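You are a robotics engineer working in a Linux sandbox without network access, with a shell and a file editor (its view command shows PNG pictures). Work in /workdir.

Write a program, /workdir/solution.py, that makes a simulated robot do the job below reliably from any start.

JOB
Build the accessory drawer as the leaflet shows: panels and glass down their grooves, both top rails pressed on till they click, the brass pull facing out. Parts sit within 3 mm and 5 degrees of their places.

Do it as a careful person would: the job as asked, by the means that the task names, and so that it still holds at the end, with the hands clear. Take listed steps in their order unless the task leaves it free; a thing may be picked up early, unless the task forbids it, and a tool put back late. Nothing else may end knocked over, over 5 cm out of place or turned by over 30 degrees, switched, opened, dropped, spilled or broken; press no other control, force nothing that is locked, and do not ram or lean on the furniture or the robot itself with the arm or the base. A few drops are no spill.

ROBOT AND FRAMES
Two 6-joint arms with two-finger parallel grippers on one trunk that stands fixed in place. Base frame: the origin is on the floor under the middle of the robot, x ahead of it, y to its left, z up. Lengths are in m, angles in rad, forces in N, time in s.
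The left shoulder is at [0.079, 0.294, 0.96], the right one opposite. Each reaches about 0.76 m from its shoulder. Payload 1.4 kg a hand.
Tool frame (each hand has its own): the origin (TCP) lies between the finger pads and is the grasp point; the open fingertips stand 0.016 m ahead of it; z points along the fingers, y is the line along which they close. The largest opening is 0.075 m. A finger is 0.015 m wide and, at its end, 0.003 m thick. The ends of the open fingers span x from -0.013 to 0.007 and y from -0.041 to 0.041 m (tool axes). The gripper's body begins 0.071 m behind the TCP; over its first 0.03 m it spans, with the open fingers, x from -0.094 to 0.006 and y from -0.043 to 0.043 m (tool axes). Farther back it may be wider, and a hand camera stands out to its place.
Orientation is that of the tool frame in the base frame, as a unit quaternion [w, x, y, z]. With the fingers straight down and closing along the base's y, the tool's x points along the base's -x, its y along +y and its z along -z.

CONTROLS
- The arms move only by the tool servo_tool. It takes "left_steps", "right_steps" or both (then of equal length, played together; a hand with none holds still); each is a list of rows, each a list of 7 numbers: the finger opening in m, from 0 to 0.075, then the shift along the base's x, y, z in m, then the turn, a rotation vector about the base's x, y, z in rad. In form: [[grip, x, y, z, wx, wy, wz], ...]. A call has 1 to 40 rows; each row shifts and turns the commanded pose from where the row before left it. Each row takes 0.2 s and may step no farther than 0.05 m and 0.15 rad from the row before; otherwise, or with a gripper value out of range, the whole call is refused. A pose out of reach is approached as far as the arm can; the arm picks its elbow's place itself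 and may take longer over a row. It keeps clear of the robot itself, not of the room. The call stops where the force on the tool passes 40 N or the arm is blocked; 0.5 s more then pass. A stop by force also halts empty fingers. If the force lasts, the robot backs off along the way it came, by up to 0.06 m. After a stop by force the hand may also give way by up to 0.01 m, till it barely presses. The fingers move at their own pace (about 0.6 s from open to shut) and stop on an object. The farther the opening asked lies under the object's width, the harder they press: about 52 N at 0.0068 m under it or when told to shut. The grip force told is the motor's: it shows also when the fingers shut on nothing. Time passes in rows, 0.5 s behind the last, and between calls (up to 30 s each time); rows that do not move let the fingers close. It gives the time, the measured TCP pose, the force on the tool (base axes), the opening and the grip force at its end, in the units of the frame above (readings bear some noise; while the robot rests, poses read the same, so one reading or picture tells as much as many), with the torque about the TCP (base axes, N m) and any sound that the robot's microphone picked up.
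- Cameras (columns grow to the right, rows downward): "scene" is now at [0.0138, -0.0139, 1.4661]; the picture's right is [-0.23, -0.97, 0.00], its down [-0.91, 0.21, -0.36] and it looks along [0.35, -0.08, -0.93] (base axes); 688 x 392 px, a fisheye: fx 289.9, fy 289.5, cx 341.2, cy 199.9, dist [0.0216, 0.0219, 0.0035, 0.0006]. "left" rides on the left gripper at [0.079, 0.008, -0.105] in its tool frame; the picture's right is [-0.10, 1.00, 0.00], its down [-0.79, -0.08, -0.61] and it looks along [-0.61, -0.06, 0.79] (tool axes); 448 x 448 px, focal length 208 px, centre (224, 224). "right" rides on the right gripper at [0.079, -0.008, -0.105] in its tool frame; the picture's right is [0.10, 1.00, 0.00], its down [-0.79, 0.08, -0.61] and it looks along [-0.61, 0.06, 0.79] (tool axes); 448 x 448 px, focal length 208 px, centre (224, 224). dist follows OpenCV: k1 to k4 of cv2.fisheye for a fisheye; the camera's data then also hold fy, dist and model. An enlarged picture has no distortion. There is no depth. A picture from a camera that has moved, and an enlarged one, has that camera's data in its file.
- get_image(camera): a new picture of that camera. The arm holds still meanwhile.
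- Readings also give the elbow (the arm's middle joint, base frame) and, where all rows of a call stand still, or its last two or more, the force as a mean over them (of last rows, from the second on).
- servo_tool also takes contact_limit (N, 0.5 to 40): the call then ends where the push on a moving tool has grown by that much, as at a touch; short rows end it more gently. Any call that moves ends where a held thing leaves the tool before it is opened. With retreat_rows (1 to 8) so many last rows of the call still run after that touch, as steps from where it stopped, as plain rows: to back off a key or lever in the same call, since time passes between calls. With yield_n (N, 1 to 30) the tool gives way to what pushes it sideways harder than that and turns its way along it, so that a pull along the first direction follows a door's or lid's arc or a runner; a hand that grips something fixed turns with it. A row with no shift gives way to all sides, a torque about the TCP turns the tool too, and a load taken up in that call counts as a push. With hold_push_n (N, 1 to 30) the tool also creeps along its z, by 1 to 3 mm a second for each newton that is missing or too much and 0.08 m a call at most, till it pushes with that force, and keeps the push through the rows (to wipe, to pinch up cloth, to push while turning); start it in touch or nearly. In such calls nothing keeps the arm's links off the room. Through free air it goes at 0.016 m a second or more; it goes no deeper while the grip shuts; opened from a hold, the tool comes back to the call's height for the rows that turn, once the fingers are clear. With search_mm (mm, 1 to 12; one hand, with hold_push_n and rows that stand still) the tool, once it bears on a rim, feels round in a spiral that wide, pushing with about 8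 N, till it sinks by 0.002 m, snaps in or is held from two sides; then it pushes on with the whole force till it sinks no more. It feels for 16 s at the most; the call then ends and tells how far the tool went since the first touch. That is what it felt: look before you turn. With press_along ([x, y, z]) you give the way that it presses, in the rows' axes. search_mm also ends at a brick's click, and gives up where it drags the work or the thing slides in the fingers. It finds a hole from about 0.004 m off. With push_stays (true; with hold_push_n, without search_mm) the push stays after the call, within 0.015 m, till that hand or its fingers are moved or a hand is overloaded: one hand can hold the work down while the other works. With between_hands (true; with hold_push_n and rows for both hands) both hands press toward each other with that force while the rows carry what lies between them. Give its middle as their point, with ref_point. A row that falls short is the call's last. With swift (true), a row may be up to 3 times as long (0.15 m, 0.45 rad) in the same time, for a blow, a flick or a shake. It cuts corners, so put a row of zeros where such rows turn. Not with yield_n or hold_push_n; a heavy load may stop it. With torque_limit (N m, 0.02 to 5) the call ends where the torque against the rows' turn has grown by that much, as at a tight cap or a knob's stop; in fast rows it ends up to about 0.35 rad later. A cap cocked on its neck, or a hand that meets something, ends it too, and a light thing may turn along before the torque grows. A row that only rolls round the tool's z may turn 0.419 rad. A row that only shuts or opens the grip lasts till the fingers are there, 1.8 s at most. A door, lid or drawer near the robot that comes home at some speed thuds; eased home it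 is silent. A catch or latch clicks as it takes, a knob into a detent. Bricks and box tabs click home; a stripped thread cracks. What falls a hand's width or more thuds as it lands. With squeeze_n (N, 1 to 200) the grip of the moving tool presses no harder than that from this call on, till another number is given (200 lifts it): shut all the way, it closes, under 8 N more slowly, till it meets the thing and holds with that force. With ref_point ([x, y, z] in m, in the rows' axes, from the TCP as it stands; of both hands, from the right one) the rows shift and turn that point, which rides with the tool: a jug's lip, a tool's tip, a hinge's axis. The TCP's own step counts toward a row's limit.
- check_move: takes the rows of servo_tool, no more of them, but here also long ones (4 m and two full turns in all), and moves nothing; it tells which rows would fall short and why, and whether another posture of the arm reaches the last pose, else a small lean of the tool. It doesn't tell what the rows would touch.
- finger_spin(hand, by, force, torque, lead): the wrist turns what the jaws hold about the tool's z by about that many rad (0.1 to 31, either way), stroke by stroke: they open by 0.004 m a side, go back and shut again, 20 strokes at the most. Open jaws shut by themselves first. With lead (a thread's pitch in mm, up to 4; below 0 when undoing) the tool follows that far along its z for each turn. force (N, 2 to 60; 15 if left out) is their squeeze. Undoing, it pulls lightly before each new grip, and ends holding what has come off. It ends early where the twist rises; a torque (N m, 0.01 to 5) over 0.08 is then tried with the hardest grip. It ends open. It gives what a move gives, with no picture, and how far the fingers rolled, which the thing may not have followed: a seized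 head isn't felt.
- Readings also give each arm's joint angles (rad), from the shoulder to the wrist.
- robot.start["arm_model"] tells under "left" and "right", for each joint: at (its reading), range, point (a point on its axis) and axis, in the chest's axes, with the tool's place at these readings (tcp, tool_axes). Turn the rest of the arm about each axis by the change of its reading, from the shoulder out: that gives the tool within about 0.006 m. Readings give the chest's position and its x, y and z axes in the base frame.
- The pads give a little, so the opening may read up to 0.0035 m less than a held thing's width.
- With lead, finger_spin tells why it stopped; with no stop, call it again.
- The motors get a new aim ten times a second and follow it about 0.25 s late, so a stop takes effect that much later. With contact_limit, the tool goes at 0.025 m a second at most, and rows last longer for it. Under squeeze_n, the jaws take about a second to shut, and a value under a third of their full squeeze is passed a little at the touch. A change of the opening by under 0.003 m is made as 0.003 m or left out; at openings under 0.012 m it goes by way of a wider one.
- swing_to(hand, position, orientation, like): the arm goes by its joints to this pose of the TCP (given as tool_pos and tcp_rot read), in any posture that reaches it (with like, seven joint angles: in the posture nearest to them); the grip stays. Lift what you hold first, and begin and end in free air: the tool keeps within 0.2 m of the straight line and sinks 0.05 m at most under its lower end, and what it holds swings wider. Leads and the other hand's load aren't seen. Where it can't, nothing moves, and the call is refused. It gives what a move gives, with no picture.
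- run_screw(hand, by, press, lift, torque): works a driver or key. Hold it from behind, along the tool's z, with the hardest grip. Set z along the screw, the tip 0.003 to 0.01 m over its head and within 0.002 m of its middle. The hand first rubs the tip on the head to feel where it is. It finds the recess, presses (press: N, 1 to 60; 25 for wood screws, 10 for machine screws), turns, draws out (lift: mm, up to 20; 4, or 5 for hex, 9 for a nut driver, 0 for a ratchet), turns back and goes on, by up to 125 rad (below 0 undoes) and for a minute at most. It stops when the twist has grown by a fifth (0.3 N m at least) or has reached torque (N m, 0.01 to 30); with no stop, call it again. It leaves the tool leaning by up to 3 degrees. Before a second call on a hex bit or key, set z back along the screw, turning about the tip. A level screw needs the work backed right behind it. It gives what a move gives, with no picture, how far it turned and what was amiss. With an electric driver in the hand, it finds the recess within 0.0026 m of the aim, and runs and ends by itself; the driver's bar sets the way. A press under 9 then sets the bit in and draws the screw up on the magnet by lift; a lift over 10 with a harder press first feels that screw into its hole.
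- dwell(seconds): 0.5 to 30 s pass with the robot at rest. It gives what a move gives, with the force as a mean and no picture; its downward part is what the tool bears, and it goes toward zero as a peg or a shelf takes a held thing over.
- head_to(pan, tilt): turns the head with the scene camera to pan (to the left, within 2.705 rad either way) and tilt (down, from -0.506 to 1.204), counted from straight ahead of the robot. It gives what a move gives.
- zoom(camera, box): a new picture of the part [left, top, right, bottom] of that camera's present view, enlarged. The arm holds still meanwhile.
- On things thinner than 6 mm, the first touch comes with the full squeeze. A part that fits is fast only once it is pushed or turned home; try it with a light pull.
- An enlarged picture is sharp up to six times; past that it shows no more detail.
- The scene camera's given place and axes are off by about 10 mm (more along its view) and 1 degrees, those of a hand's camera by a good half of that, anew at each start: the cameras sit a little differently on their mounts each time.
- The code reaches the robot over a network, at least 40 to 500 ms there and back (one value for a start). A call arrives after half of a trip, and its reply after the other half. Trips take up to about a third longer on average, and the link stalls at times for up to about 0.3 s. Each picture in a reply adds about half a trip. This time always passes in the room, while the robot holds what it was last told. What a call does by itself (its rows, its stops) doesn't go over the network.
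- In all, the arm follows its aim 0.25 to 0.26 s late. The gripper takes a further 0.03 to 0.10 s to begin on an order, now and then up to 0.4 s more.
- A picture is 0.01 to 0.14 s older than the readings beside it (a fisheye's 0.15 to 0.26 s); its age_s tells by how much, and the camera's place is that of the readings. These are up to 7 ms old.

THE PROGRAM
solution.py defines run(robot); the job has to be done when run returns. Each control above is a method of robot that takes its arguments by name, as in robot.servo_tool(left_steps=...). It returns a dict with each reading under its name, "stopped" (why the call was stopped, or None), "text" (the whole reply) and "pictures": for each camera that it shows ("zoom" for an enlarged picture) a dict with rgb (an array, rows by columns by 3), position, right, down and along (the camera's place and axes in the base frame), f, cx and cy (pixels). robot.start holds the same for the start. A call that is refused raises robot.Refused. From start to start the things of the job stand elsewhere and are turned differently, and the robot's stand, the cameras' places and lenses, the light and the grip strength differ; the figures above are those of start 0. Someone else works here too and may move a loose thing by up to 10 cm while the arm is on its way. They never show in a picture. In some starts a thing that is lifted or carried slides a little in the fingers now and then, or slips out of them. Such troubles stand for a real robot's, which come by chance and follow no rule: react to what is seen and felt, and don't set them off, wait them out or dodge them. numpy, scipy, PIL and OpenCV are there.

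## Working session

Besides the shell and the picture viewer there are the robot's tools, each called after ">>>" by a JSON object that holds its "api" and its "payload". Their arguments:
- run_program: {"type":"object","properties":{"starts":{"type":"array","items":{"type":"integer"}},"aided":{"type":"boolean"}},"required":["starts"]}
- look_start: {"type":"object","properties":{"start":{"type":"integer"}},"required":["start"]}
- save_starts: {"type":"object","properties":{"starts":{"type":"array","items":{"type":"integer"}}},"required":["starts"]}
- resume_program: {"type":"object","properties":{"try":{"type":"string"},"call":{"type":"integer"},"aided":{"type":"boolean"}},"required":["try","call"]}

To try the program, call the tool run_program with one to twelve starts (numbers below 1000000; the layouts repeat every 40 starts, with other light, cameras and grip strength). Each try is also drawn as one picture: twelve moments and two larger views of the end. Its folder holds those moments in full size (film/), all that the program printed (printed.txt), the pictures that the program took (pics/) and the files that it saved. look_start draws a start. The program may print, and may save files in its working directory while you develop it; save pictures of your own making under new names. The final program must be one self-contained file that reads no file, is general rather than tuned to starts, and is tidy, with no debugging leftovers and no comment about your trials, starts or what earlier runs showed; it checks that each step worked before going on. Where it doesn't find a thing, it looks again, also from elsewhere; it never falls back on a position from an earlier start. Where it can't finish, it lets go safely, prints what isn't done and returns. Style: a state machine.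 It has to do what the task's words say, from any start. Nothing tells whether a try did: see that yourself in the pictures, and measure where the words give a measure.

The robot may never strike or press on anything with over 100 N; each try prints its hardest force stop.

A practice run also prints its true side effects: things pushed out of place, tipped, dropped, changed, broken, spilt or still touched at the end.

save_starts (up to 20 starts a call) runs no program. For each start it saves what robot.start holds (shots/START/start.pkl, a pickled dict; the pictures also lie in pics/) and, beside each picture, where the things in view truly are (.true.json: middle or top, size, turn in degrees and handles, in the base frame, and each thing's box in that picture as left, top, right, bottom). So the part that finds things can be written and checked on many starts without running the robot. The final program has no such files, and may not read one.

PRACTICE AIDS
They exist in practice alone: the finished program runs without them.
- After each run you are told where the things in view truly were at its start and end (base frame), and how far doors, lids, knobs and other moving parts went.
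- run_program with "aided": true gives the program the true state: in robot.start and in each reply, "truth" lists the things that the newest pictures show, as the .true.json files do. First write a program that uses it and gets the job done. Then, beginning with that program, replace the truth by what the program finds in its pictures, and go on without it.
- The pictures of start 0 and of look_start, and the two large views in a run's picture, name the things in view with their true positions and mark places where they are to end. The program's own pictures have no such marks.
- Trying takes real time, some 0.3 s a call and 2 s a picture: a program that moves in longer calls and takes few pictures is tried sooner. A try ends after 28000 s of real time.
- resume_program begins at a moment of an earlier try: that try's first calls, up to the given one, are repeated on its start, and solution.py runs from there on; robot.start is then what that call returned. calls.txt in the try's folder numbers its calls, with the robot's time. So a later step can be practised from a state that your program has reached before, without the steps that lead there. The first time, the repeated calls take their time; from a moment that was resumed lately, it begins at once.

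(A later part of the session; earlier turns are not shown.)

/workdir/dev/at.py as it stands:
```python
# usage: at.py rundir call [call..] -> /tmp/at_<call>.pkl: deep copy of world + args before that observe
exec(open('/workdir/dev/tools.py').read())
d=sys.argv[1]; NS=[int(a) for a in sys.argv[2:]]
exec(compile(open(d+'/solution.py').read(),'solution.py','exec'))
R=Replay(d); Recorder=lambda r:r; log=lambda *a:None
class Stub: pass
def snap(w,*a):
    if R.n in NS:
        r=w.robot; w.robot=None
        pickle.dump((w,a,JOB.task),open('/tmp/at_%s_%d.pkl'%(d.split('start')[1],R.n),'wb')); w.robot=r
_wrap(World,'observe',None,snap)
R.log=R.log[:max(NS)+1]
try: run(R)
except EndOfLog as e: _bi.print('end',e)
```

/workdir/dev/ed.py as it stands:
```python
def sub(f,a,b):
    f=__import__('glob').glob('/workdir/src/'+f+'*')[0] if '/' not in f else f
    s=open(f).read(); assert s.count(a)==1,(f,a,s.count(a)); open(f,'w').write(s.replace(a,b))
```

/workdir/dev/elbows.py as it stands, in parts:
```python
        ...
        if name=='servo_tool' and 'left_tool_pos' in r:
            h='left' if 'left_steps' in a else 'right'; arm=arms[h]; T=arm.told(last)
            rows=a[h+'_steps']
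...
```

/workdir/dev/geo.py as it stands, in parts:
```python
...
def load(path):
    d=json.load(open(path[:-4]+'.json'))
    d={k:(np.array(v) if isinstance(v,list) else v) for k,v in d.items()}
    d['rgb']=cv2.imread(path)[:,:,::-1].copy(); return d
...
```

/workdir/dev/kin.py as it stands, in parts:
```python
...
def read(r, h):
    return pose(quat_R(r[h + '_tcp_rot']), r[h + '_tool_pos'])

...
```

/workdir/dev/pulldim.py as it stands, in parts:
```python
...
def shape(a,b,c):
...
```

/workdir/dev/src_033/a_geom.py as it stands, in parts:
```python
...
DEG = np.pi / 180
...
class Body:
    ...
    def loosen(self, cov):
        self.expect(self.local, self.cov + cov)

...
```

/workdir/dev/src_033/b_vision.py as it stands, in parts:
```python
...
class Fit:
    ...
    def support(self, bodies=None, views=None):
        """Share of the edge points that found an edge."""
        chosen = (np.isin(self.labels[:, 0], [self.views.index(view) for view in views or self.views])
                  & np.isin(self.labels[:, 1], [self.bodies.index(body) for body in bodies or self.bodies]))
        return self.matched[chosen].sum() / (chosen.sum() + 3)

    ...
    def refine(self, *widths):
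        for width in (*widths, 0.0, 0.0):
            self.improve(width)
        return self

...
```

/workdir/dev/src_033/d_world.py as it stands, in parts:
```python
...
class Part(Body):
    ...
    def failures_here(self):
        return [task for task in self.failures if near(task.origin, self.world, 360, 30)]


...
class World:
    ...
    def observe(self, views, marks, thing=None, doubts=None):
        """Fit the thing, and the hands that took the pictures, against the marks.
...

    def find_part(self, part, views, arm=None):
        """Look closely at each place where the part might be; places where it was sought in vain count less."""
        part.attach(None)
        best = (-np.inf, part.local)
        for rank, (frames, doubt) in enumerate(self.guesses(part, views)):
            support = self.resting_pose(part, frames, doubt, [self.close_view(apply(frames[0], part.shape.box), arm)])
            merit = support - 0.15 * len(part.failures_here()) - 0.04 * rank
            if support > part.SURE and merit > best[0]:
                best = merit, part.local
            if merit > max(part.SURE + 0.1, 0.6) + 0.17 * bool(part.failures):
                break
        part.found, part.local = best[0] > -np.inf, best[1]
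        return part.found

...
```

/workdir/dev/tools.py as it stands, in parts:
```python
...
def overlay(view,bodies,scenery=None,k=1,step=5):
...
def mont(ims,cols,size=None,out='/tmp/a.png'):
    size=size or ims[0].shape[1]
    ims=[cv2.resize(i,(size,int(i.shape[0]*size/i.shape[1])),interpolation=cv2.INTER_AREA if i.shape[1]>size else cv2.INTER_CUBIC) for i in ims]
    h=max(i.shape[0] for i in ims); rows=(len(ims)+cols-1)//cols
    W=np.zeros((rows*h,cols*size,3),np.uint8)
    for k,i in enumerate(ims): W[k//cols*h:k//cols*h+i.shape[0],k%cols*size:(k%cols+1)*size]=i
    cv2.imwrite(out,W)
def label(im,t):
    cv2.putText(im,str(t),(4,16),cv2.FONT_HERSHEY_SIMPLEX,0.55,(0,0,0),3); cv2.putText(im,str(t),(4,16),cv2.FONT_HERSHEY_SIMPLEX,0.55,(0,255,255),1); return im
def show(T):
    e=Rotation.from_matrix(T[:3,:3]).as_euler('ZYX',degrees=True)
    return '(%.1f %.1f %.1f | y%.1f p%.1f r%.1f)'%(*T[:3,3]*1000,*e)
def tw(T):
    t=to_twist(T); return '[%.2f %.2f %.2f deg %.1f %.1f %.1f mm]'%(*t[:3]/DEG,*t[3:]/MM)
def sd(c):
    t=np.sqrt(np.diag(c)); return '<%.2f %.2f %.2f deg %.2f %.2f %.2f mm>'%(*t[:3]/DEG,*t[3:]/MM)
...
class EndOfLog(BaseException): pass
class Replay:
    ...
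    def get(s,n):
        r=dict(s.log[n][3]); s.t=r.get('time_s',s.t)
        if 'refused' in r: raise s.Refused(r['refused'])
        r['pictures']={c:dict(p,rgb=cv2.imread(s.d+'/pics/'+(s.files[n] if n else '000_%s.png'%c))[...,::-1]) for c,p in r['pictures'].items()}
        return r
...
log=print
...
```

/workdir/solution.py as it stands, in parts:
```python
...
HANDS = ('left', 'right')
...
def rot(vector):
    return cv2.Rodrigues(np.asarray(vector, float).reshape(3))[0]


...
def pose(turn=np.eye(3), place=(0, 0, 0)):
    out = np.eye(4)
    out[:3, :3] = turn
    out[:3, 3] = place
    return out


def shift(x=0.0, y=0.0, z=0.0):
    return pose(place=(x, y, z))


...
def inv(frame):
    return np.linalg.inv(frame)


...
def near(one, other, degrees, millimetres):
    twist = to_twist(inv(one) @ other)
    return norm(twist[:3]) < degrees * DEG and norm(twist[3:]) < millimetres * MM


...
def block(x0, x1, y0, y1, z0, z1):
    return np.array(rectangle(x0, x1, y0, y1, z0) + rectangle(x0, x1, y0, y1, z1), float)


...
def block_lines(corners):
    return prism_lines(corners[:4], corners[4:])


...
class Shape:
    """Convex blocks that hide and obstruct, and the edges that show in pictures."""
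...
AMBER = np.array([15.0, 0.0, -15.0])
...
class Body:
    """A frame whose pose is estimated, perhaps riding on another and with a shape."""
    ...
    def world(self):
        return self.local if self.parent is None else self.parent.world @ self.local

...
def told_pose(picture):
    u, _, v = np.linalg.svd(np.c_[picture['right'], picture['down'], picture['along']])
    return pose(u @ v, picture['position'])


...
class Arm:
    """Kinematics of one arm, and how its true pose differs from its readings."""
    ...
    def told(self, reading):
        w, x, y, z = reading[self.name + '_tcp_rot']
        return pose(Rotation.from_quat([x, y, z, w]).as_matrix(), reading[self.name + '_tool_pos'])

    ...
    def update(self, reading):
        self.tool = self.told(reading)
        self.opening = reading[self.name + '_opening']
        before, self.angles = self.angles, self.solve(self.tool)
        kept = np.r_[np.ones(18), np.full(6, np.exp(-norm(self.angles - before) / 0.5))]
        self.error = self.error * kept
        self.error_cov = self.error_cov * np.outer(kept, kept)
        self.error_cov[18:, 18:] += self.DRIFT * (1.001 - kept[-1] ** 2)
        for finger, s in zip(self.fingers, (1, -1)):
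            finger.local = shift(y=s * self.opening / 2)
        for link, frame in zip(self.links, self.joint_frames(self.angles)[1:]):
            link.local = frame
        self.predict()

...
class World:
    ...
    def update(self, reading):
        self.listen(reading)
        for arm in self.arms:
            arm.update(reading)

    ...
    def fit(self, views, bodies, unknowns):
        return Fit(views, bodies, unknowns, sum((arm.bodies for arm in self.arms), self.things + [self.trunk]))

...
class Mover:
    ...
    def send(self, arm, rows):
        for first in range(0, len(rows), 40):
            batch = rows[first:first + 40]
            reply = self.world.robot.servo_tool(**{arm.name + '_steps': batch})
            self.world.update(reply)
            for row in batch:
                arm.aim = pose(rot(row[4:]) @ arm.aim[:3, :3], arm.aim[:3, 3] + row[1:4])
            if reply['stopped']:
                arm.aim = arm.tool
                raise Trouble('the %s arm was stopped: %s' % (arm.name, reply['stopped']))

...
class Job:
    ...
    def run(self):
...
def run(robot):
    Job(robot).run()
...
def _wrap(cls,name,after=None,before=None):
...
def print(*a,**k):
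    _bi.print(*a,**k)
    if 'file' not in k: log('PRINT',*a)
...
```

```bash
cd /workdir && export OMP_NUM_THREADS=1 && python3 dev/pics.py runs/034_start110 3 420 293 294 296 && sed -n '/^class Fit/,/^class Plan/p' src/b_vision.py
```

```text
class Fit:
    """Moves uncertain poses until the edges of the bodies lie on those in the views.

    A guess is a change of all unknown poses, counted in their standard deviations.
    """
    TRUST = 0.15

    def __init__(self, views, bodies, unknowns, scenery):
        self.views, self.bodies, self.unknowns, self.scenery = views, bodies, unknowns, scenery
        self.roots = [np.linalg.cholesky(u.prior_cov) for u in unknowns]
        self.size = 6 * len(unknowns)
        self.random = np.random.default_rng(0)
        self.labels = np.zeros((0, 2), int)
        self.matched = np.zeros(0)

    @property
    def moved(self):
        return np.concatenate([np.linalg.solve(root, to_twist(inv(u.prior) @ u.local))
                               for u, root in zip(self.unknowns, self.roots)])

    def move(self, guess):
        for unknown, root, own in zip(self.unknowns, self.roots, guess.reshape(-1, 6)):
            unknown.local = unknown.prior @ from_twist(root @ own)

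    def support(self, bodies=None, views=None):
        """Share of the edge points that found an edge."""
        chosen = (np.isin(self.labels[:, 0], [self.views.index(view) for view in views or self.views])
                  & np.isin(self.labels[:, 1], [self.bodies.index(body) for body in bodies or self.bodies]))
        return self.matched[chosen].sum() / (chosen.sum() + 3)

    def merit(self):
        return self.support() - 0.001 * (self.moved ** 2).sum()

    def refine(self, *widths):
        for width in (*widths, 0.0, 0.0):
            self.improve(width)
        return self

    def search(self, enough=0.9):
        """Settle on the nearest good fit; if it leaves much unexplained, try farther ones."""
        merit, best = self.refine(1.0, 0.25).merit(), self.moved
        if merit > enough:
            return self
        self.move(np.zeros(self.size))
        for width in (1.0, 0.5, 0.5):
            before = merit
            for guess in self.leaps(width):
                self.move(guess)
                if self.refine(0.25, 0.08).merit() > merit:
                    merit, best = self.merit(), self.moved
            self.move(best)
            if merit > enough or (width < 1 and merit < before + 0.02):
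                break
        return self.refine()

    def slope(self, view, body, points, directions):
        """How far the points go along these directions in the picture for each part of a guess."""
        frame = view.camera.world
        local = apply(inv(frame), points)
        zoom = view.lens['f'] / local[:, 2]
        rate = np.c_[directions, -(directions * local[:, :2]).sum(1) / local[:, 2]] * zoom[:, None] @ frame[:3, :3].T
        columns = []
        for unknown, root in zip(self.unknowns, self.roots):
            sign = body.rides_on(unknown) * 1.0 - view.camera.rides_on(unknown)
            pull = rate @ unknown.world[:3, :3]
            columns.append(sign * np.c_[np.cross(apply(inv(unknown.world), points), pull), pull] @ root)
        return np.hstack(columns), np.hypot(0.7, 0.2 * MM * zoom)

    def gather(self, step, most, columns_of):
        """For all edge points: their slope across the edge, their slack, and the given columns."""
        found = {}
        for (v, view), (b, body) in product(enumerate(self.views), enumerate(self.bodies)):
            points, pixels, normals = view.edge_points(body, self.scenery, step, most)
            if len(points):
                slope, slack = self.slope(view, body, points, normals)
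                found[v, b] = (slope, slack, *columns_of(view, body, points, pixels, normals, norm(slope), slack))
        self.labels = np.repeat(list(found), [len(rows[0]) for rows in found.values()], 0).reshape(-1, 2)
        self.matched = np.zeros(len(self.labels))
        return [np.concatenate(column).astype(np.float32) for column in zip(*found.values())]

    def scatter(self, count):
        return self.random.normal(size=(count, self.size)) * self.random.uniform(0.4, 1.5, (count, 1))

    def pulled(self, guesses, slope, grip, miss):
        """The guesses after one step toward edges that hold each point with `grip` and lie `miss` away."""
        exact = slope.astype(float)
        products = (exact[:, :, None] * exact[:, None]).reshape(len(slope), -1)
        stiffness = self.TRUST * (grip @ products).reshape(-1, self.size, self.size) + np.eye(self.size)
        force = self.TRUST * (grip * miss) @ exact - guesses
        return guesses + np.linalg.solve(stiffness, force[..., None])[..., 0], stiffness

    def best_of(self, guesses, scores, count):
        return guesses[np.argsort((guesses ** 2).sum(1) - 4 * self.TRUST * scores)[:count]]

    def improve(self, width):
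        """Look for edges across the model's edges, `width` standard deviations wide, and move onto them."""
        def columns_of(view, body, points, pixels, normals, sway, slack):
            return view.edges_near(body, pixels, normals, np.minimum(3 * width * sway + 4 * slack, 150), 6 if width else 2)

        columns = self.gather(*((7, 150) if width else (4, 400)), columns_of)
        if not columns:
            return
        slope, slack, offset, weight = columns
        offset, weight = offset.T[:, None].copy(), weight.T[:, None].copy()
        start = self.moved

        def closeness(guesses, blur, rows=slice(None)):
            scale = np.hypot(slack[rows], np.float32(blur * width) * norm(slope[rows]))
            miss = offset[..., rows] - (guesses - start).astype(np.float32) @ slope[rows].T
            return 1 / (1 + (miss / scale) ** 2), miss, scale

        def scores(guesses, blur, stride=1):
            rows = slice(None, None, stride)
            return (weight[..., rows] * closeness(guesses, blur, rows)[0]).max(0).sum(1) * stride

        guesses = start[None]
        if width:
            tries = start + width * self.scatter(3000)
            guesses = np.vstack([guesses, self.best_of(tries, scores(tries, 0.15, len(slope) // 200 + 1), 60)])
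        for blur, count in ((0.2, 61), (0.15, 61), (0.1, 40), (0.07, 24), (0.05, 16), (0.03, 12), (0.02, 8), (0.01, 1)):
            close, miss, scale = closeness(guesses, blur)
            grip = weight * (close / scale) ** 2 + 1e-12
            guesses, stiffness = self.pulled(guesses, slope, grip.sum(0), (grip * miss).sum(0) / grip.sum(0))
            guesses = self.best_of(guesses, scores(guesses, blur), count)
        self.matched = ((abs(closeness(guesses, 0)[1]) < 1.6 * slack) & (weight > 0.15)).any(0)[0]
        self.move(guesses[0])
        cov = inv(stiffness[0])
        for k, (unknown, root) in enumerate(zip(self.unknowns, self.roots)):
            unknown.cov = root @ cov[6 * k:6 * k + 6, 6 * k:6 * k + 6] @ root.T

    def leaps(self, width):
        """A few unlike guesses, from all that the doubts allow, that bring the model near edges of its own direction."""
        def columns_of(view, body, points, pixels, normals, sway, slack):
            ways = [self.slope(view, body, points, np.tile(axis, (len(points), 1)))[0] for axis in np.eye(2)]
            return pixels, normals, np.stack(ways, 1)

        start = self.moved
        columns = self.gather(9, 110 // len(self.views), columns_of)
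        if not columns:
            return []
        slope, slack, pixels, normals, ways = columns
        facing = np.round(np.arctan2(normals[:, 1], normals[:, 0]) * 8 / np.pi).astype(int) % 8
        shares = [self.labels[:, 0] == v for v in range(len(self.views))]
        pixels, normals = pixels @ np.complex64([1, 1j]), normals @ np.complex64([1, -1j])
        ways = ways.reshape(-1, self.size).T

        def closeness(guesses, blur):
            spots = pixels + ((guesses - start).astype(np.float32) @ ways).view(np.complex64)
            gaps = np.hstack([view.to_edge(spots[:, own], facing[own]) for view, own in zip(self.views, shares)])
            scale = np.hypot(1.5 * slack, np.float32(blur * width) * norm(slope))
            return 1 / (1 + (gaps.real ** 2 + gaps.imag ** 2) / scale ** 2), gaps, scale

        def best(guesses, blur, count):
            scores = np.concatenate([closeness(some, blur)[0].sum(1) for some in np.array_split(guesses, 8)])
            return self.best_of(guesses, 4 * scores, count)

        def unlike(guesses, count):
            shifts, kept = guesses @ (slope / slack[:, None]).T, []
            while len(guesses) and len(kept) < count:
                kept.append(guesses[0])
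                far = ((shifts - shifts[0]) ** 2).mean(1) > 9
                guesses, shifts = guesses[far], shifts[far]
            return np.array(kept)

        leaders, tries = start[None], start + width * self.scatter(6000)
        for _ in range(3):
            guesses = best(tries, 0.15, 200)
            for blur in (0.3, 0.2, 0.2, 0.15, 0.1, 0.1, 0.05):
                close, gaps, scale = closeness(guesses, blur)
                guesses = self.pulled(guesses, slope, 4 * (close / scale) ** 2, (gaps * normals).real)[0]
            leaders = unlike(best(np.vstack([leaders, guesses]), 0.0, None), 10)
            tries = np.repeat(leaders, 200, 0) + 0.5 * width * self.scatter(200 * len(leaders))
        return leaders[:3]


class Plan:
```

View /tmp/a.png

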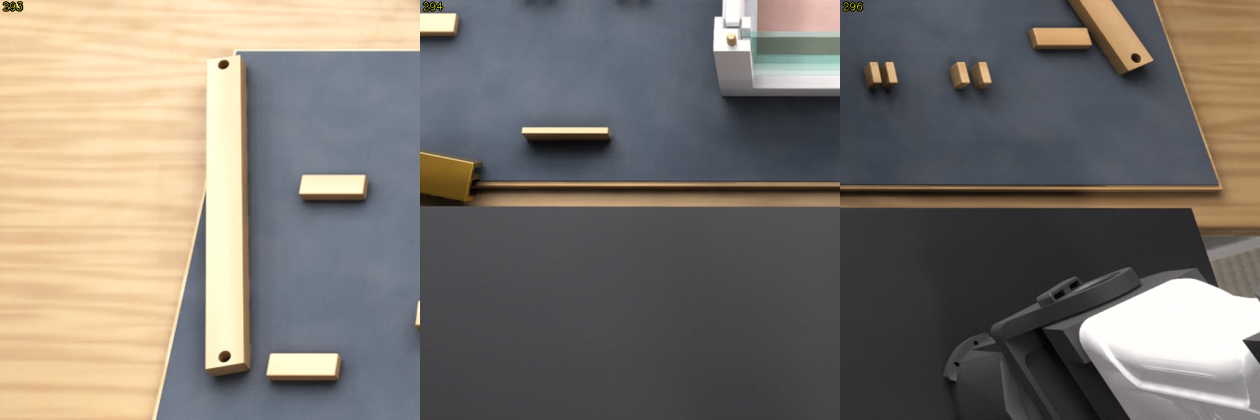

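```bash
cd /workdir && export OMP_NUM_THREADS=1 && sed -n '/def edge_points/,/def edges_near/p' src/b_vision.py && cat > dev/ends.py <<'E'
# end-edge support of every rail fit in the first survey (+ later calls if given)
exec(open('/workdir/dev/tools.py').read())
last=int(sys.argv[1])
for d in sys.argv[2:]:
    exec(compile(open(d+'/solution.py').read(),'solution.py','exec'))
    R=Replay(d); Recorder=lambda r:r; log=lambda *a:None; out=[]
    body = block(-109.9, 109.9, -10.9, 10.9, -5.9, 5.9)
    ENDS=Shape([body],[l for l in block_lines(body) if l[0][0]==l[1][0]]*4,AMBER)
    def after(w,r,b,fr,dd,v):
        if isinstance(b,Rail) and r>0.55:
            e=Body(ENDS,None,b.world); out.append('%d:%.2f/%.2f'%(R.n,r,w.fit(v,[e],[e]).refine().support()))
    _wrap(World,'best_pose',after)
    R.log=R.log[:last+1]
    try: run(R)
    except EndOfLog as e: pass
    _bi.print(d[5:],*out,flush=True)
E
(timeout 570 python3 dev/ends.py 300 runs/034_start110 > /tmp/e1.txt 2>&1; timeout 300 python3 dev/ends.py 27 runs/029_* >> /tmp/e1.txt 2>&1) & timeout 560 python3 dev/ends.py 27 runs/032_* runs/028_* > /tmp/e2.txt 2>&1; wait; cat /tmp/e1.txt /tmp/e2.txt
```

```text
    def edge_points(self, body, scenery, step, most):
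        """Visible points on a body's edges: place, pixel, normal in the picture."""
        frame = body.world
        points = apply(frame, body.shape.points)
        pixels, depth = self.project(points)
        along = self.project(points + body.shape.tangents @ frame[:3, :3].T * MM)[0] - pixels
        density = np.minimum(norm(along) / step, 1) * self.frames(pixels, depth)
        keep = body.shape.rank < density * min(1, 2 * most / (density.sum() + 1))
        keep[keep] = self.shows(points[keep], [b for b in scenery if b is not body and not b.shape.clear] + [body])
        along = along[keep] / norm(along[keep])[:, None]
        return points[keep], pixels[keep], along[:, ::-1] * [-1, 1]

    def edges_near(self, body, pixels, normals, reach, count):
lift: the left arm was stopped: stopped in row 6 (left hand): the held thing left the tool; the commanded pose is now the measured one
034_start110 24:0.75/0.30 25:0.98/0.85 26:0.77/0.30 27:0.97/0.92 116:0.98/0.85 117:0.99/0.96 170:0.97/0.83 171:0.99/0.96 221:0.98/0.85 222:0.98/0.94 271:0.98/0.82 272:0.99/0.96 292:0.81/0.57 293:0.98/0.87 294:0.89/0.30 296:0.75/0.13 297:0.98/0.94
029_start74 24:0.98/0.94 25:0.98/0.91
029_start79 24:0.98/0.97 25:0.79/0.29 26:0.64/0.43 27:0.56/0.32
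029_start80 24:0.98/0.93 25:0.66/0.33 26:0.98/0.90
029_start81 24:0.97/0.90 25:0.59/0.36 26:0.97/0.88
029_start82 24:0.97/0.86 25:0.95/0.80
029_start83 24:0.98/0.96 25:0.83/0.70
029_start84 24:0.98/0.92 25:0.97/0.88
029_start85 24:0.95/0.65 25:0.99/0.96
029_start86
029_start87 24:0.98/0.92 25:0.99/0.95
029_start88 24:0.97/0.93 25:0.96/0.73
029_start89 24:0.97/0.90 25:0.96/0.88
032_start100 24:0.98/0.93 25:0.96/0.71
032_start81 24:0.98/0.92 25:0.97/0.90
032_start90 24:0.96/0.66 25:0.86/0.95
032_start91 24:0.97/0.84 25:0.96/0.83
032_start92
032_start93 24:0.98/0.95 25:0.97/0.82
032_start94 24:0.94/0.89 25:0.94/0.81
032_start95 24:0.98/0.92 25:0.84/0.58
032_start96 24:0.97/0.90 25:0.97/0.88
032_start97 24:0.95/0.65 25:0.98/0.90
032_start98 24:0.97/0.82 25:0.95/0.69
032_start99 24:0.98/0.99 25:0.97/0.89
028_start67 24:0.94/0.40 25:0.98/0.91
028_start68 24:0.99/0.95 25:0.98/0.92
028_start69 24:0.97/0.88 25:0.98/0.88
028_start70 24:0.78/0.36 25:0.97/0.87 26:0.83/0.63
028_start71 24:0.98/0.91 25:0.97/0.88
028_start72 24:0.97/0.94 25:0.96/0.86
028_start73 24:0.97/0.85 25:0.76/0.45 26:0.58/0.45 27:0.55/0.15
028_start74 24:0.98/0.92 25:0.98/0.90
028_start75 24:0.96/0.82 25:0.98/0.92
028_start76 24:0.80/0.56 25:0.83/0.32 26:0.55/0.03
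028_start77 24:0.95/0.85 25:0.98/0.86
028_start78 24:0.98/0.92 25:0.94/0.84
```

```bash
cd /workdir && export OMP_NUM_THREADS=1 && cat > dev/ends.py <<'E'
# support beyond the ends of every rail fit
exec(open('/workdir/dev/tools.py').read())
last=int(sys.argv[1])
for d in sys.argv[2:]:
    exec(compile(open(d+'/solution.py').read(),'solution.py','exec'))
    R=Replay(d); Recorder=lambda r:r; log=lambda *a:None; out=[]; OV=[None]
    _wrap(World,'find_part',None,lambda w,p,v,*a: OV.__setitem__(0,v))
    def after(w,r,b,fr,dd,v):
        if isinstance(b,Rail) and r>0.55:
            s=[]
            for way in (1,-1):
                e=Body(b.shape,None,b.world@shift(way*0.22)); s.append(w.fit(OV[0],[e],[e]).refine().support())
            out.append('%d:%.2f/%.2f,%.2f'%(R.n,r,*s))
    _wrap(World,'best_pose',after)
    R.log=R.log[:last+1]
    try: run(R)
    except EndOfLog as e: pass
    _bi.print(d[5:],*out,flush=True)
E
(timeout 570 python3 dev/ends.py 300 runs/034_start110 > /tmp/e1.txt 2>&1; timeout 300 python3 dev/ends.py 30 runs/029_* >> /tmp/e1.txt 2>&1) & timeout 560 python3 dev/ends.py 30 runs/032_* runs/028_* > /tmp/e2.txt 2>&1; wait; cat /tmp/e1.txt /tmp/e2.txt
```

```text
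lift: the left arm was stopped: stopped in row 6 (left hand): the held thing left the tool; the commanded pose is now the measured one
034_start110 24:0.75/0.09,0.08 25:0.98/0.21,0.14 26:0.77/0.10,0.09 27:0.97/0.11,0.16 116:0.98/0.22,0.15 117:0.99/0.12,0.17 170:0.97/0.22,0.16 171:0.99/0.12,0.15 221:0.98/0.22,0.13 222:0.98/0.14,0.16 271:0.98/0.24,0.14 272:0.99/0.15,0.16 292:0.81/0.12,0.16 293:0.98/0.09,0.16 294:0.89/0.77,0.96 296:0.75/0.00,0.53 297:0.98/0.13,0.17
029_start74 24:0.98/0.08,0.19 25:0.98/0.26,0.19
029_start79 24:0.98/0.30,0.12 25:0.79/0.19,0.40 26:0.64/0.47,0.46 27:0.56/0.24,0.41 28:0.63/0.17,0.49
029_start80 24:0.98/0.14,0.13 25:0.66/0.20,0.16 26:0.98/0.21,0.18
029_start81 24:0.97/0.17,0.15 25:0.59/0.65,0.55 26:0.97/0.08,0.17
029_start82 24:0.97/0.08,0.17 25:0.95/0.12,0.15
029_start83 24:0.98/0.15,0.13 25:0.83/0.18,0.08
029_start84 24:0.98/0.07,0.15 25:0.97/0.15,0.09
029_start85 24:0.95/0.15,0.19 25:0.99/0.16,0.13
029_start86
029_start87 24:0.98/0.17,0.11 25:0.99/0.12,0.13
029_start88 24:0.97/0.12,0.18 25:0.96/0.11,0.17
029_start89 24:0.97/0.01,0.33 25:0.96/0.13,0.17
032_start100 24:0.98/0.10,0.13 25:0.96/0.07,0.32
032_start81 24:0.98/0.17,0.16 25:0.97/0.08,0.15
032_start90 24:0.96/0.11,0.25 25:0.86/0.24,0.18
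032_start91 24:0.97/0.15,0.20 25:0.96/0.17,0.14
032_start92
032_start93 24:0.98/0.15,0.16 25:0.97/0.13,0.19
032_start94 24:0.94/0.25,0.11 25:0.94/0.10,0.34
032_start95 24:0.98/0.16,0.16 25:0.84/0.07,0.28
032_start96 24:0.97/0.18,0.21 25:0.97/0.10,0.29
032_start97 24:0.95/0.18,0.12 25:0.98/0.15,0.15
032_start98 24:0.97/0.08,0.28 25:0.95/0.16,0.20
032_start99 24:0.98/0.24,0.12 25:0.97/0.18,0.10
028_start67 24:0.94/0.10,0.23 25:0.98/0.15,0.13
028_start68 24:0.99/0.15,0.13 25:0.98/0.10,0.13
028_start69 24:0.97/0.15,0.15 25:0.98/0.17,0.14
028_start70 24:0.78/0.09,0.10 25:0.97/0.25,0.13 26:0.83/0.12,0.18
028_start71 24:0.98/0.08,0.30 25:0.97/0.24,0.15
028_start72 24:0.97/0.11,0.16 25:0.96/0.21,0.19
028_start73 24:0.97/0.14,0.16 25:0.76/0.06,0.20 26:0.58/0.48,0.44 27:0.55/0.11,0.22 28:0.70/0.23,0.10
028_start74 24:0.98/0.08,0.20 25:0.98/0.31,0.16
028_start75 24:0.96/0.12,0.16 25:0.98/0.10,0.23
028_start76 24:0.80/0.09,0.26 25:0.83/0.18,0.22 26:0.55/0.09,0.19 28:0.84/0.17,0.21
028_start77 24:0.95/0.15,0.15 25:0.98/0.10,0.20
028_start78 24:0.98/0.43,0.16 25:0.94/0.13,0.21
```

```bash
cd /workdir && export OMP_NUM_THREADS=1 && grep "  2[4-7] best" runs/034_start110/dbg.txt; ls runs/033_start108/pics | sed -n '95,135p' | grep png | tr '\n' ' '; cat runs/033_start108/pics/$(ls runs/033_start108/pics | grep json | sed -n 50p) | head -c 600
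```

```text
   24 best first top rail 0.75 (403.9 -472.0 754.8 | y18.8 p-0.9 r-2.3)
   25 best first top rail 0.98 (431.9 311.8 753.3 | y10.8 p-0.6 r0.6)
   26 best second top rail 0.77 (403.2 -471.7 755.4 | y19.2 p-1.4 r-2.3)
   27 best second top rail 0.97 (399.3 -469.9 758.9 | y21.4 p-4.0 r-2.1)
083_zoom.png 086_right.png 087_zoom.png 091_left.png 092_zoom.png 093_zoom.png 095_zoom.png 096_left.png 097_zoom.png 098_zoom.png 099_zoom.png 104_zoom.png 105_zoom.png 107_zoom.png 108_right.png 109_zoom.png 111_right.png 112_zoom.png 116_left.png 117_zoom.png {"position": [0.0274, 0.0001, 1.4757], "right": [0.0005, -1.0, 0.0], "down": [-0.8715, -0.0004, -0.4904], "along": [0.4904, 0.0002, -0.8715], "f": 1317.3, "cx": 310.0, "cy": 427.4, "age_s": 0.191}
```

```bash
cd /workdir && export OMP_NUM_THREADS=1 && python3 - <<'E'
exec(open('dev/ed.py').read())
sub('d_','''    def find_part(self, part, views, arm=None):''','''    def runs_on(self, part, views):
        """How well the part's edges show beyond its ends, as they do where a long stripe was taken for it."""
        beyond = [Body(part.shape, None, part.world @ shift(2 * end[0])) for end in part.ends]
        return max(self.fit(views, [body], [body]).refine().support() for body in beyond)

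    def find_part(self, part, views, arm=None):''')
sub('d_','''            merit = support - 0.15 * len(part.failures_here()) - 0.04 * rank
''','''            if isinstance(part, Rail):
                support -= max(self.runs_on(part, views) - 0.4, 0)
            merit = support - 0.15 * len(part.failures_here()) - 0.04 * rank
''')
E
cat > dev/fpics.py <<'E'
# pictures of a run without log, by call number: fpics.py run cols size calls...
exec(open('/workdir/dev/tools.py').read())
d=sys.argv[1]
calls=[int(l.split()[0]) for l in open(d+'/calls.txt') if l.split()[-1] in ('zoom','get_image')]
fs=sorted((f for f in os.listdir(d+'/pics') if f.endswith('png') and not f.startswith('000')),key=lambda f:int(f.split('_')[0]))
print(len(calls),len(fs)); F=dict(zip(calls[::-1],fs[::-1]))
mont([label(cv2.imread(d+'/pics/'+F[int(n)]),n+' '+F[int(n)]) for n in sys.argv[4:]],int(sys.argv[2]),int(sys.argv[3]))
E
python3 dev/fpics.py runs/033_start108 4 340 62 67 70 71 73 74 77 78 79 80 94 95
```

```text
384 384
```

View /tmp/a.png

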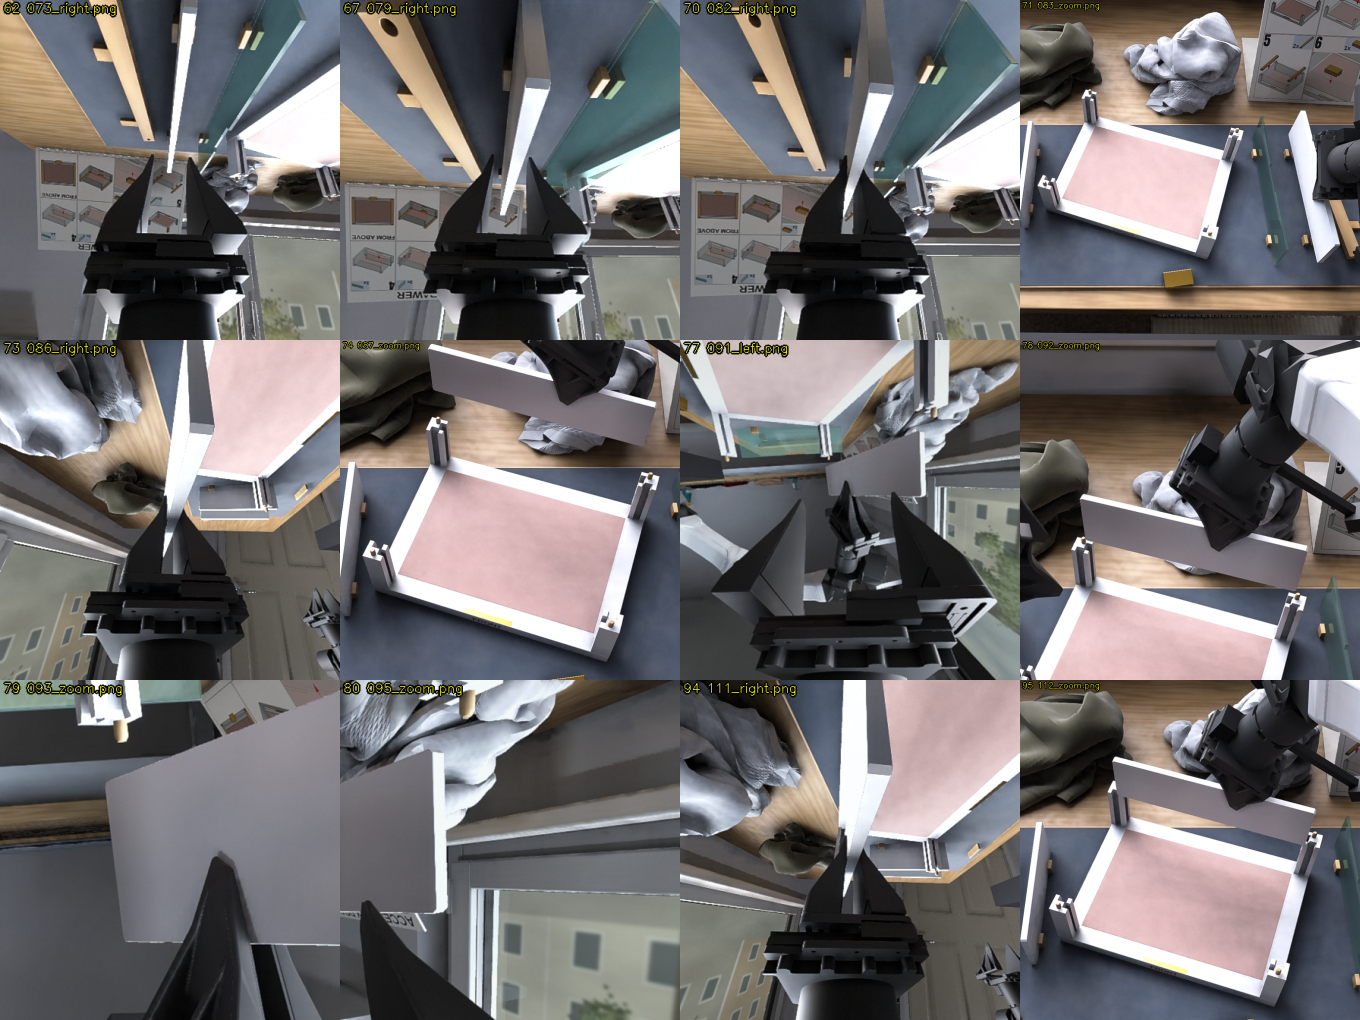

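```bash
cd /workdir && export OMP_NUM_THREADS=1 && cat > dev/pseudo.py <<'E'
# replays a run that has no log: pseudo.py run logged_run_of_same_start lastcall [snapshot calls]
exec(open('/workdir/dev/tools.py').read())
d,twin,last=sys.argv[1],sys.argv[2],int(sys.argv[3]); NS=[int(a) for a in sys.argv[4:]]
if not os.environ.get('SRC'): exec(compile(open(d+'/solution.py').read(),'solution.py','exec'))
exec(open('dev/rec.py').read()); exec(open('dev/hook.py').read())
names={int(l.split()[0]):l.split()[-1] for l in open(d+'/calls.txt')}
fs=sorted((f for f in os.listdir(d+'/pics') if f.endswith('png') and not f.startswith('000')),key=lambda f:int(f.split('_')[0]))
F=dict(zip([n for n in names if names[n] in ('zoom','get_image')],fs))
def lens(n): return dict(json.load(open(d+'/pics/'+F[n][:-3]+'json')),rgb=cv2.imread(d+'/pics/'+F[n])[...,::-1])
class P:
    class Refused(Exception): pass
    def __init__(s):
        s.start=pickle.load(open(twin,'rb')) if twin.endswith('pkl') else Replay(twin).start; s.r={k:v for k,v in s.start.items() if k.startswith(HANDS)}; s.n=s.t=0
        s.mount={h:inv(Arm(h,s.start).told(s.start))@told_pose(s.start['pictures'][h]) for h in HANDS}
    def __getattr__(s,name):
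        def call(**a):
            s.n+=1
            if s.n>last or names[s.n]!=name: raise EndOfLog((s.n,name))
            if name=='zoom': return {'pictures':{'zoom':lens(s.n)}}
            if name=='get_image': return {'pictures':{a['camera']:lens(s.n)}}
            if name=='servo_tool':
                h='left' if 'left_steps' in a else 'right'; arm=JOB.world.arms[HANDS.index(h)]; T=arm.aim
                T=arm.tool
                for row in a[h+'_steps']: T=pose(rot(row[4:])@T[:3,:3],T[:3,3]+row[1:4])
                k=s.n+1
                while names[k]!='servo_tool':
                    if k in F:
                        U=told_pose(lens(k))@inv(s.mount[h])
                        if near(U,T,25,60) and (h in F[k] or not any(h in F.get(j,'') for j in range(s.n,k))): T=U; break
                    k+=1
                x,y,z,w=Rotation.from_matrix(T[:3,:3]).as_quat(); g=a[h+'_steps'][-1][0]
                s.r.update({h+'_tool_pos':T[:3,3],h+'_tcp_rot':[w,x,y,z],h+'_opening':g or JOB.task.width-0.0006})
            return dict(s.r,stopped=None,text='')
        return call
R=P(); Recorder=lambda r:r; log=_bi.print
def snap(w,*a):
    if R.n in NS:
        r=w.robot; w.robot=None
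        pickle.dump((w,a,JOB.task),open('/tmp/at_%s_%d.pkl'%(d.split('start')[1],R.n),'wb')); w.robot=r
_wrap(World,'observe',None,snap)
try: run(R)
except EndOfLog as e: _bi.print('end',e)
E
python3 dev/pseudo.py runs/033_start108 runs/034_start108 116 71 74 80 92 2>&1 | sed -n '/TASK back/,$p' | cut -c1-170; echo; sed -n '/TASK back/,/ALIGN/p' runs/034_start108/dbg.txt | cut -c1-170
```

```text
TASK back panel right to drawer floor take (-37.5 0.0 22.9 | y180.0 p28.0 r180.0) goal (0.0 99.0 51.6 | y180.0 p0.0 r0.0) ()
63 110s APPROACH
   65 obs r[1.7 -2.8 1.0|9.1 -6.6 -15.7] M 77 T 91 d[-0.1 0.0 0.0|-0.1 0.2 0.0]
66 132s DESCEND
   68 obs r[1.7 -2.7 1.0|9.9 -6.0 -14.2] M 75 T 92 d[-0.0 -0.0 -0.0|-0.2 -0.1 0.0]
   70 obs r[1.7 -2.6 0.8|9.8 -5.7 -13.9] M 73 T 94 d[-0.0 -0.0 0.0|-0.3 0.1 -0.0]
70 137s GRASP
   grip 0.0074
71 140s LIFT
   74 obs r[1.8 -2.6 0.8|10.2 -5.2 -13.4] M 81/89 T 96/97 d[-0.7 0.0 -0.4|0.1 -0.1 0.3]
74 142s CARRY
   77 obsn r[4.4 -2.4 -1.2|7.5 -2.7 -15.6] M 71/64 T 95/08 d[-0.1 -0.2 -0.2|0.2 -0.1 -0.6]
77 149s WATCH
   lookout (449.4 85.4 923.0 | y120.0 p63.0 r180.0)
   80 obs l[0.5 0.7 2.1|0.2 -7.5 -1.7] M 85
80 158s ALIGN
```

```bash
cd /workdir && export OMP_NUM_THREADS=1; python3 dev/pseudo.py runs/033_start108 runs/034_start108 116 71 74 80 92 2>&1 | tail -12 | cut -c1-170; echo; grep -A14 -m1 "80 158s ALIGN" runs/034_start108/dbg.txt | cut -c1-190; sed -n '/TASK drawer/,/TASK back/p' runs/034_start108/dbg.txt | grep "drawer\|obs" | cut -c1-150; python3 dev/at.py runs/034_start108 77
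```

```text
   33 obs l[-0.5 1.0 2.1|-0.0 -5.7 -0.2] M 85 T 74 d[-0.0 0.0 0.0|-0.4 -0.3 0.0]
33 0s GRASP
   grip 0.0214
34 0s DRAG
   37 best drawer floor 0.73 (464.3 -59.6 748.0 | y-89.9 p0.0 r0.0)
   40 best drawer floor 0.81 (441.7 -33.9 748.0 | y-91.0 p0.0 r0.0)
   43 best drawer floor 0.92 (448.0 -17.9 748.0 | y-101.5 p0.0 r0.0)
   46 best drawer floor 0.93 (450.1 -25.7 748.0 | y-108.7 p0.0 r0.0)
46 0s RELEASE
   grip 0.041999999999999996
48 0s LOOK_ROUND
end (50, 'zoom')

80 158s ALIGN
   83 obsW l[0.4 0.4 2.4|1.1 -7.5 -1.2] M 93/88/85 T 24/48/80 d[0.3 3.4 0.1|-1.6 6.3 -14.5]
   84 obs l[0.5 0.6 2.2|0.4 -7.5 -1.5] M 85
   87 obs l[0.5 0.7 2.1|0.1 -7.7 -1.5] M 92/91/94 T 87/88/96 d[1.3 0.0 -0.1|3.7 11.9 3.6]
      OFF [-1.4  5.1 94.2 -1.5  4.  85.1] roll 0.0 lead [-2. -2.  0.] inhand [0.7 3.4 -0.6|3.1 17.8 -12.7]
   91 obsn l[0.3 0.6 2.0|-0.1 -8.1 -1.8] M 89/94/95 T 27/89/97 d[-0.1 0.2 0.0|1.1 -0.4 -0.8]
      OFF [ 0.3  2.2 81.9  0.3  3.4 79.1] roll 0.4 lead [ 0. -2. -1.] inhand [0.7 3.6 -0.5|4.1 17.3 -13.5]
   95 obs l[0.3 0.6 2.0|-0.1 -8.2 -1.8] M 93/95/95 T 81/87/98 d[-0.1 -0.3 0.1|1.6 -1.5 1.9]
      OFF [ 2.5 -2.7 81.1  2.5 -2.3 83. ] roll -0.3 lead [-1. -2.  0.] inhand [0.6 3.3 -0.4|5.8 15.8 -11.8]
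   99 obs l[0.3 0.7 2.0|-0.2 -8.0 -1.7] M 91/95/94 T 85/88/97 d[-0.0 -0.3 0.2|0.1 -0.5 0.8]
      OFF [ 2.  -2.2 78.7  1.9 -1.3 81.5] roll -0.5 lead [-2. -3. -2.] inhand [0.5 3.0 -0.2|5.9 15.3 -11.0]
   103 obs l[0.3 0.7 2.0|-0.3 -8.0 -1.7] M 92/96/95 T 85/89/96 d[0.0 0.1 0.0|0.2 0.1 -0.6]
      OFF [ 0.2 -0.2 79.1  0.2  0.7 80.2] roll 0.0 lead [-2. -3. -6.] inhand [0.5 3.2 -0.2|6.0 15.4 -11.6]
   107 obs l[0.3 0.7 2.0|-0.2 -7.8 -1.4] M 95/97/95 T 86/85/96 d[-0.1 -0.1 0.1|0.5 -0.0 1.3]
      OFF [ 0.  -0.1 75.4 -0.  -1.3 76.2] roll -0.1 lead [-3. -2. -4.] inhand [0.4 3.1 -0.1|6.6 15.4 -10.3]
TASK drawer floor left to board take (-139.0 -99.0 76.0 | y180.0 p0.0 r180.0) goal (0.0 25.0 0.0 | y-18.9 p0.0 r0.0) (8,)
   31 obs l[-0.3 1.0 2.2|-5.2 -5.5 -0.0] M 77 T 85 d[0.0 0.0 0.0|-0.2 1.0 -0.0]
   34 obs l[-0.1 0.8 2.2|-5.0 -6.8 -1.3] M 78 T 85 d[-0.0 -0.0 0.1|-0.0 -1.3 -0.0]
   36 obs l[-0.2 0.8 2.2|-4.2 -6.7 -1.2] M 90 T 80 d[-0.0 0.0 -0.1|0.0 -0.2 0.0]
   40 best drawer floor 0.73 (464.0 -61.7 748.0 | y-89.8 p-0.0 r0.0)
   43 best drawer floor 0.92 (444.3 -37.8 748.0 | y-90.7 p-0.0 r0.0)
   46 best drawer floor 0.91 (448.7 -23.5 748.0 | y-101.8 p-0.0 r0.0)
   49 best drawer floor 0.91 (450.8 -28.8 748.0 | y-108.2 p-0.0 r0.0)
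   56 best drawer floor 0.92 (450.7 -28.6 748.0 | y-108.2 p-0.0 r0.0)
TASK back panel right to drawer floor take (-37.5 0.0 22.9 | y180.0 p28.0 r180.0) goal (0.0 99.0 51.6 | y180.0 p0.0 r0.0) ()
end (78, 'check_move')
```

```bash
cd /workdir && export OMP_NUM_THREADS=1 && cat > /tmp/t.py <<'E'
exec(open('/workdir/dev/tools.py').read())
import copy
S=pickle.load(open('/tmp/at_108_77.pkl','rb'))
w,a,task=copy.deepcopy(S); views,marks,part,doubts=a; arm=task.arm
print('prior',tw(inv(arm.tool)@arm.hand.world),sd(arm.hand.cov),'cam',tw(inv(arm.camera.prior)@arm.camera.local),show(arm.camera.local),sd(arm.camera.cov))
print(arm.error[:6]/DEG,arm.angles)
sc=sum((x.bodies for x in w.arms),w.things)
ims=[overlay(v,marks+arm.fingers,sc,k=672/v.lens['rgb'].shape[0]) for v in views]
print(w.observe(*a),tw(inv(arm.tool)@arm.hand.world))
ims+=[overlay(v,marks+arm.fingers,sc,k=672/v.lens['rgb'].shape[0]) for v in views]
mont(ims,2,672)
for k in (4,16,64):
    w,a,task=copy.deepcopy(S); views,marks,part,doubts=a; arm=task.arm
    arm.loosen(k*arm.DRIFT); print(k,w.observe(*a),tw(inv(arm.tool)@arm.hand.world),tw(inv(part.prior)@part.local))
E
python3 /tmp/t.py; grep "obs.* r\[" runs/034_start108/dbg.txt | awk 'NR%4==1' | cut -c1-100
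```

```text
prior [2.13 -1.55 0.53 deg 6.3 7.1 -12.7 mm] <1.11 1.19 0.95 deg 4.04 5.30 3.85 mm> cam [0.00 0.00 -0.00 deg 0.0 0.0 0.0 mm] (85.3 -9.9 -108.2 | y84.6 p0.5 r-37.9) <0.34 0.43 0.21 deg 1.19 0.81 0.42 mm>
[-0.116 -0.552 -0.217 -0.321  0.731  0.015] [ 0.341  1.125  0.123  1.66  -0.411 -0.87 ]
(np.float64(0.40609137055837563), np.float64(0.7063621533442088)) [4.38 -2.44 -1.17 deg 7.5 -2.7 -15.6 mm]
4 (np.float64(0.8913412563667232), np.float64(0.9029126213592233)) [7.52 -3.23 -2.66 deg -20.2 -1.9 -27.9 mm] [-0.06 0.23 -0.13 deg 0.1 -0.0 -1.5 mm]
16 (np.float64(0.9522998296422487), np.float64(0.9168278529980658)) [7.92 -3.32 -2.80 deg -19.9 -0.3 -29.3 mm] [0.11 0.13 0.08 deg -0.1 0.4 -1.0 mm]
64 (np.float64(0.9505962521294719), np.float64(0.9148936170212766)) [7.99 -3.31 -2.82 deg -20.0 -0.1 -29.7 mm] [0.16 0.15 0.07 deg -0.0 0.4 -1.1 mm]
   65 obs r[1.7 -2.8 1.0|9.1 -6.6 -15.7] M 77 T 91 d[-0.1 0.0 0.0|-0.1 0.2 0.0]
   77 obsn r[4.4 -2.4 -1.2|7.5 -2.7 -15.6] M 71/64 T 95/08 d[-0.1 -0.2 -0.2|0.2 -0.1 -0.6]
   181 obs r[3.1 0.4 -0.7|10.0 5.6 -14.2] M 86/92/97 T 00/96/97 d[-0.1 0.0 0.0|0.8 0.4 0.2]
   197 obs r[3.1 0.4 -0.8|10.0 5.4 -14.3] M 92/90/96 T 00/96/97 d[-0.1 -0.2 -0.0|-0.3 -0.3 0.1]
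   238 obsW r[2.6 1.8 -1.3|2.0 11.5 -1.2] M 81
   253 obs r[2.4 1.9 -1.2|1.5 11.9 -1.4] M 93/90/82 T 93/90/91 d[0.5 0.0 -0.0|0.0 0.2 0.3]
   275 obs r[1.5 -3.1 0.7|12.0 -2.2 -3.7] M 84 T 86 d[0.4 -0.0 0.0|0.0 0.1 -0.0]
   346 obs r[2.4 2.0 -1.4|1.5 12.5 -0.5] M 84/83/92 T 96/97/96 d[-0.6 0.3 -0.0|-0.0 0.2 -0.8]
   368 obs r[2.5 2.1 -1.4|0.7 12.8 -0.2] M 88/94/94 T 96/97/99 d[-0.1 1.2 -0.1|0.2 0.2 0.2]
   386 obs r[2.5 -2.4 1.1|14.3 -4.4 -1.0] M 88/83 T 98/92 d[-0.1 -0.2 -0.1|-0.1 0.2 -0.3]
   457 obs l[-0.0 1.5 2.3|-5.8 -5.8 0.3] r[1.7 -3.1 0.7|-1.1 14.4 -11.7] M 91/94/93/97/96 T 93/64/78
   481 obs l[-0.5 1.9 2.1|-5.7 -6.2 -0.3] r[1.8 -3.3 0.6|-0.6 14.5 -11.9] M 86/95/89/94/90 T 90/81/7
```

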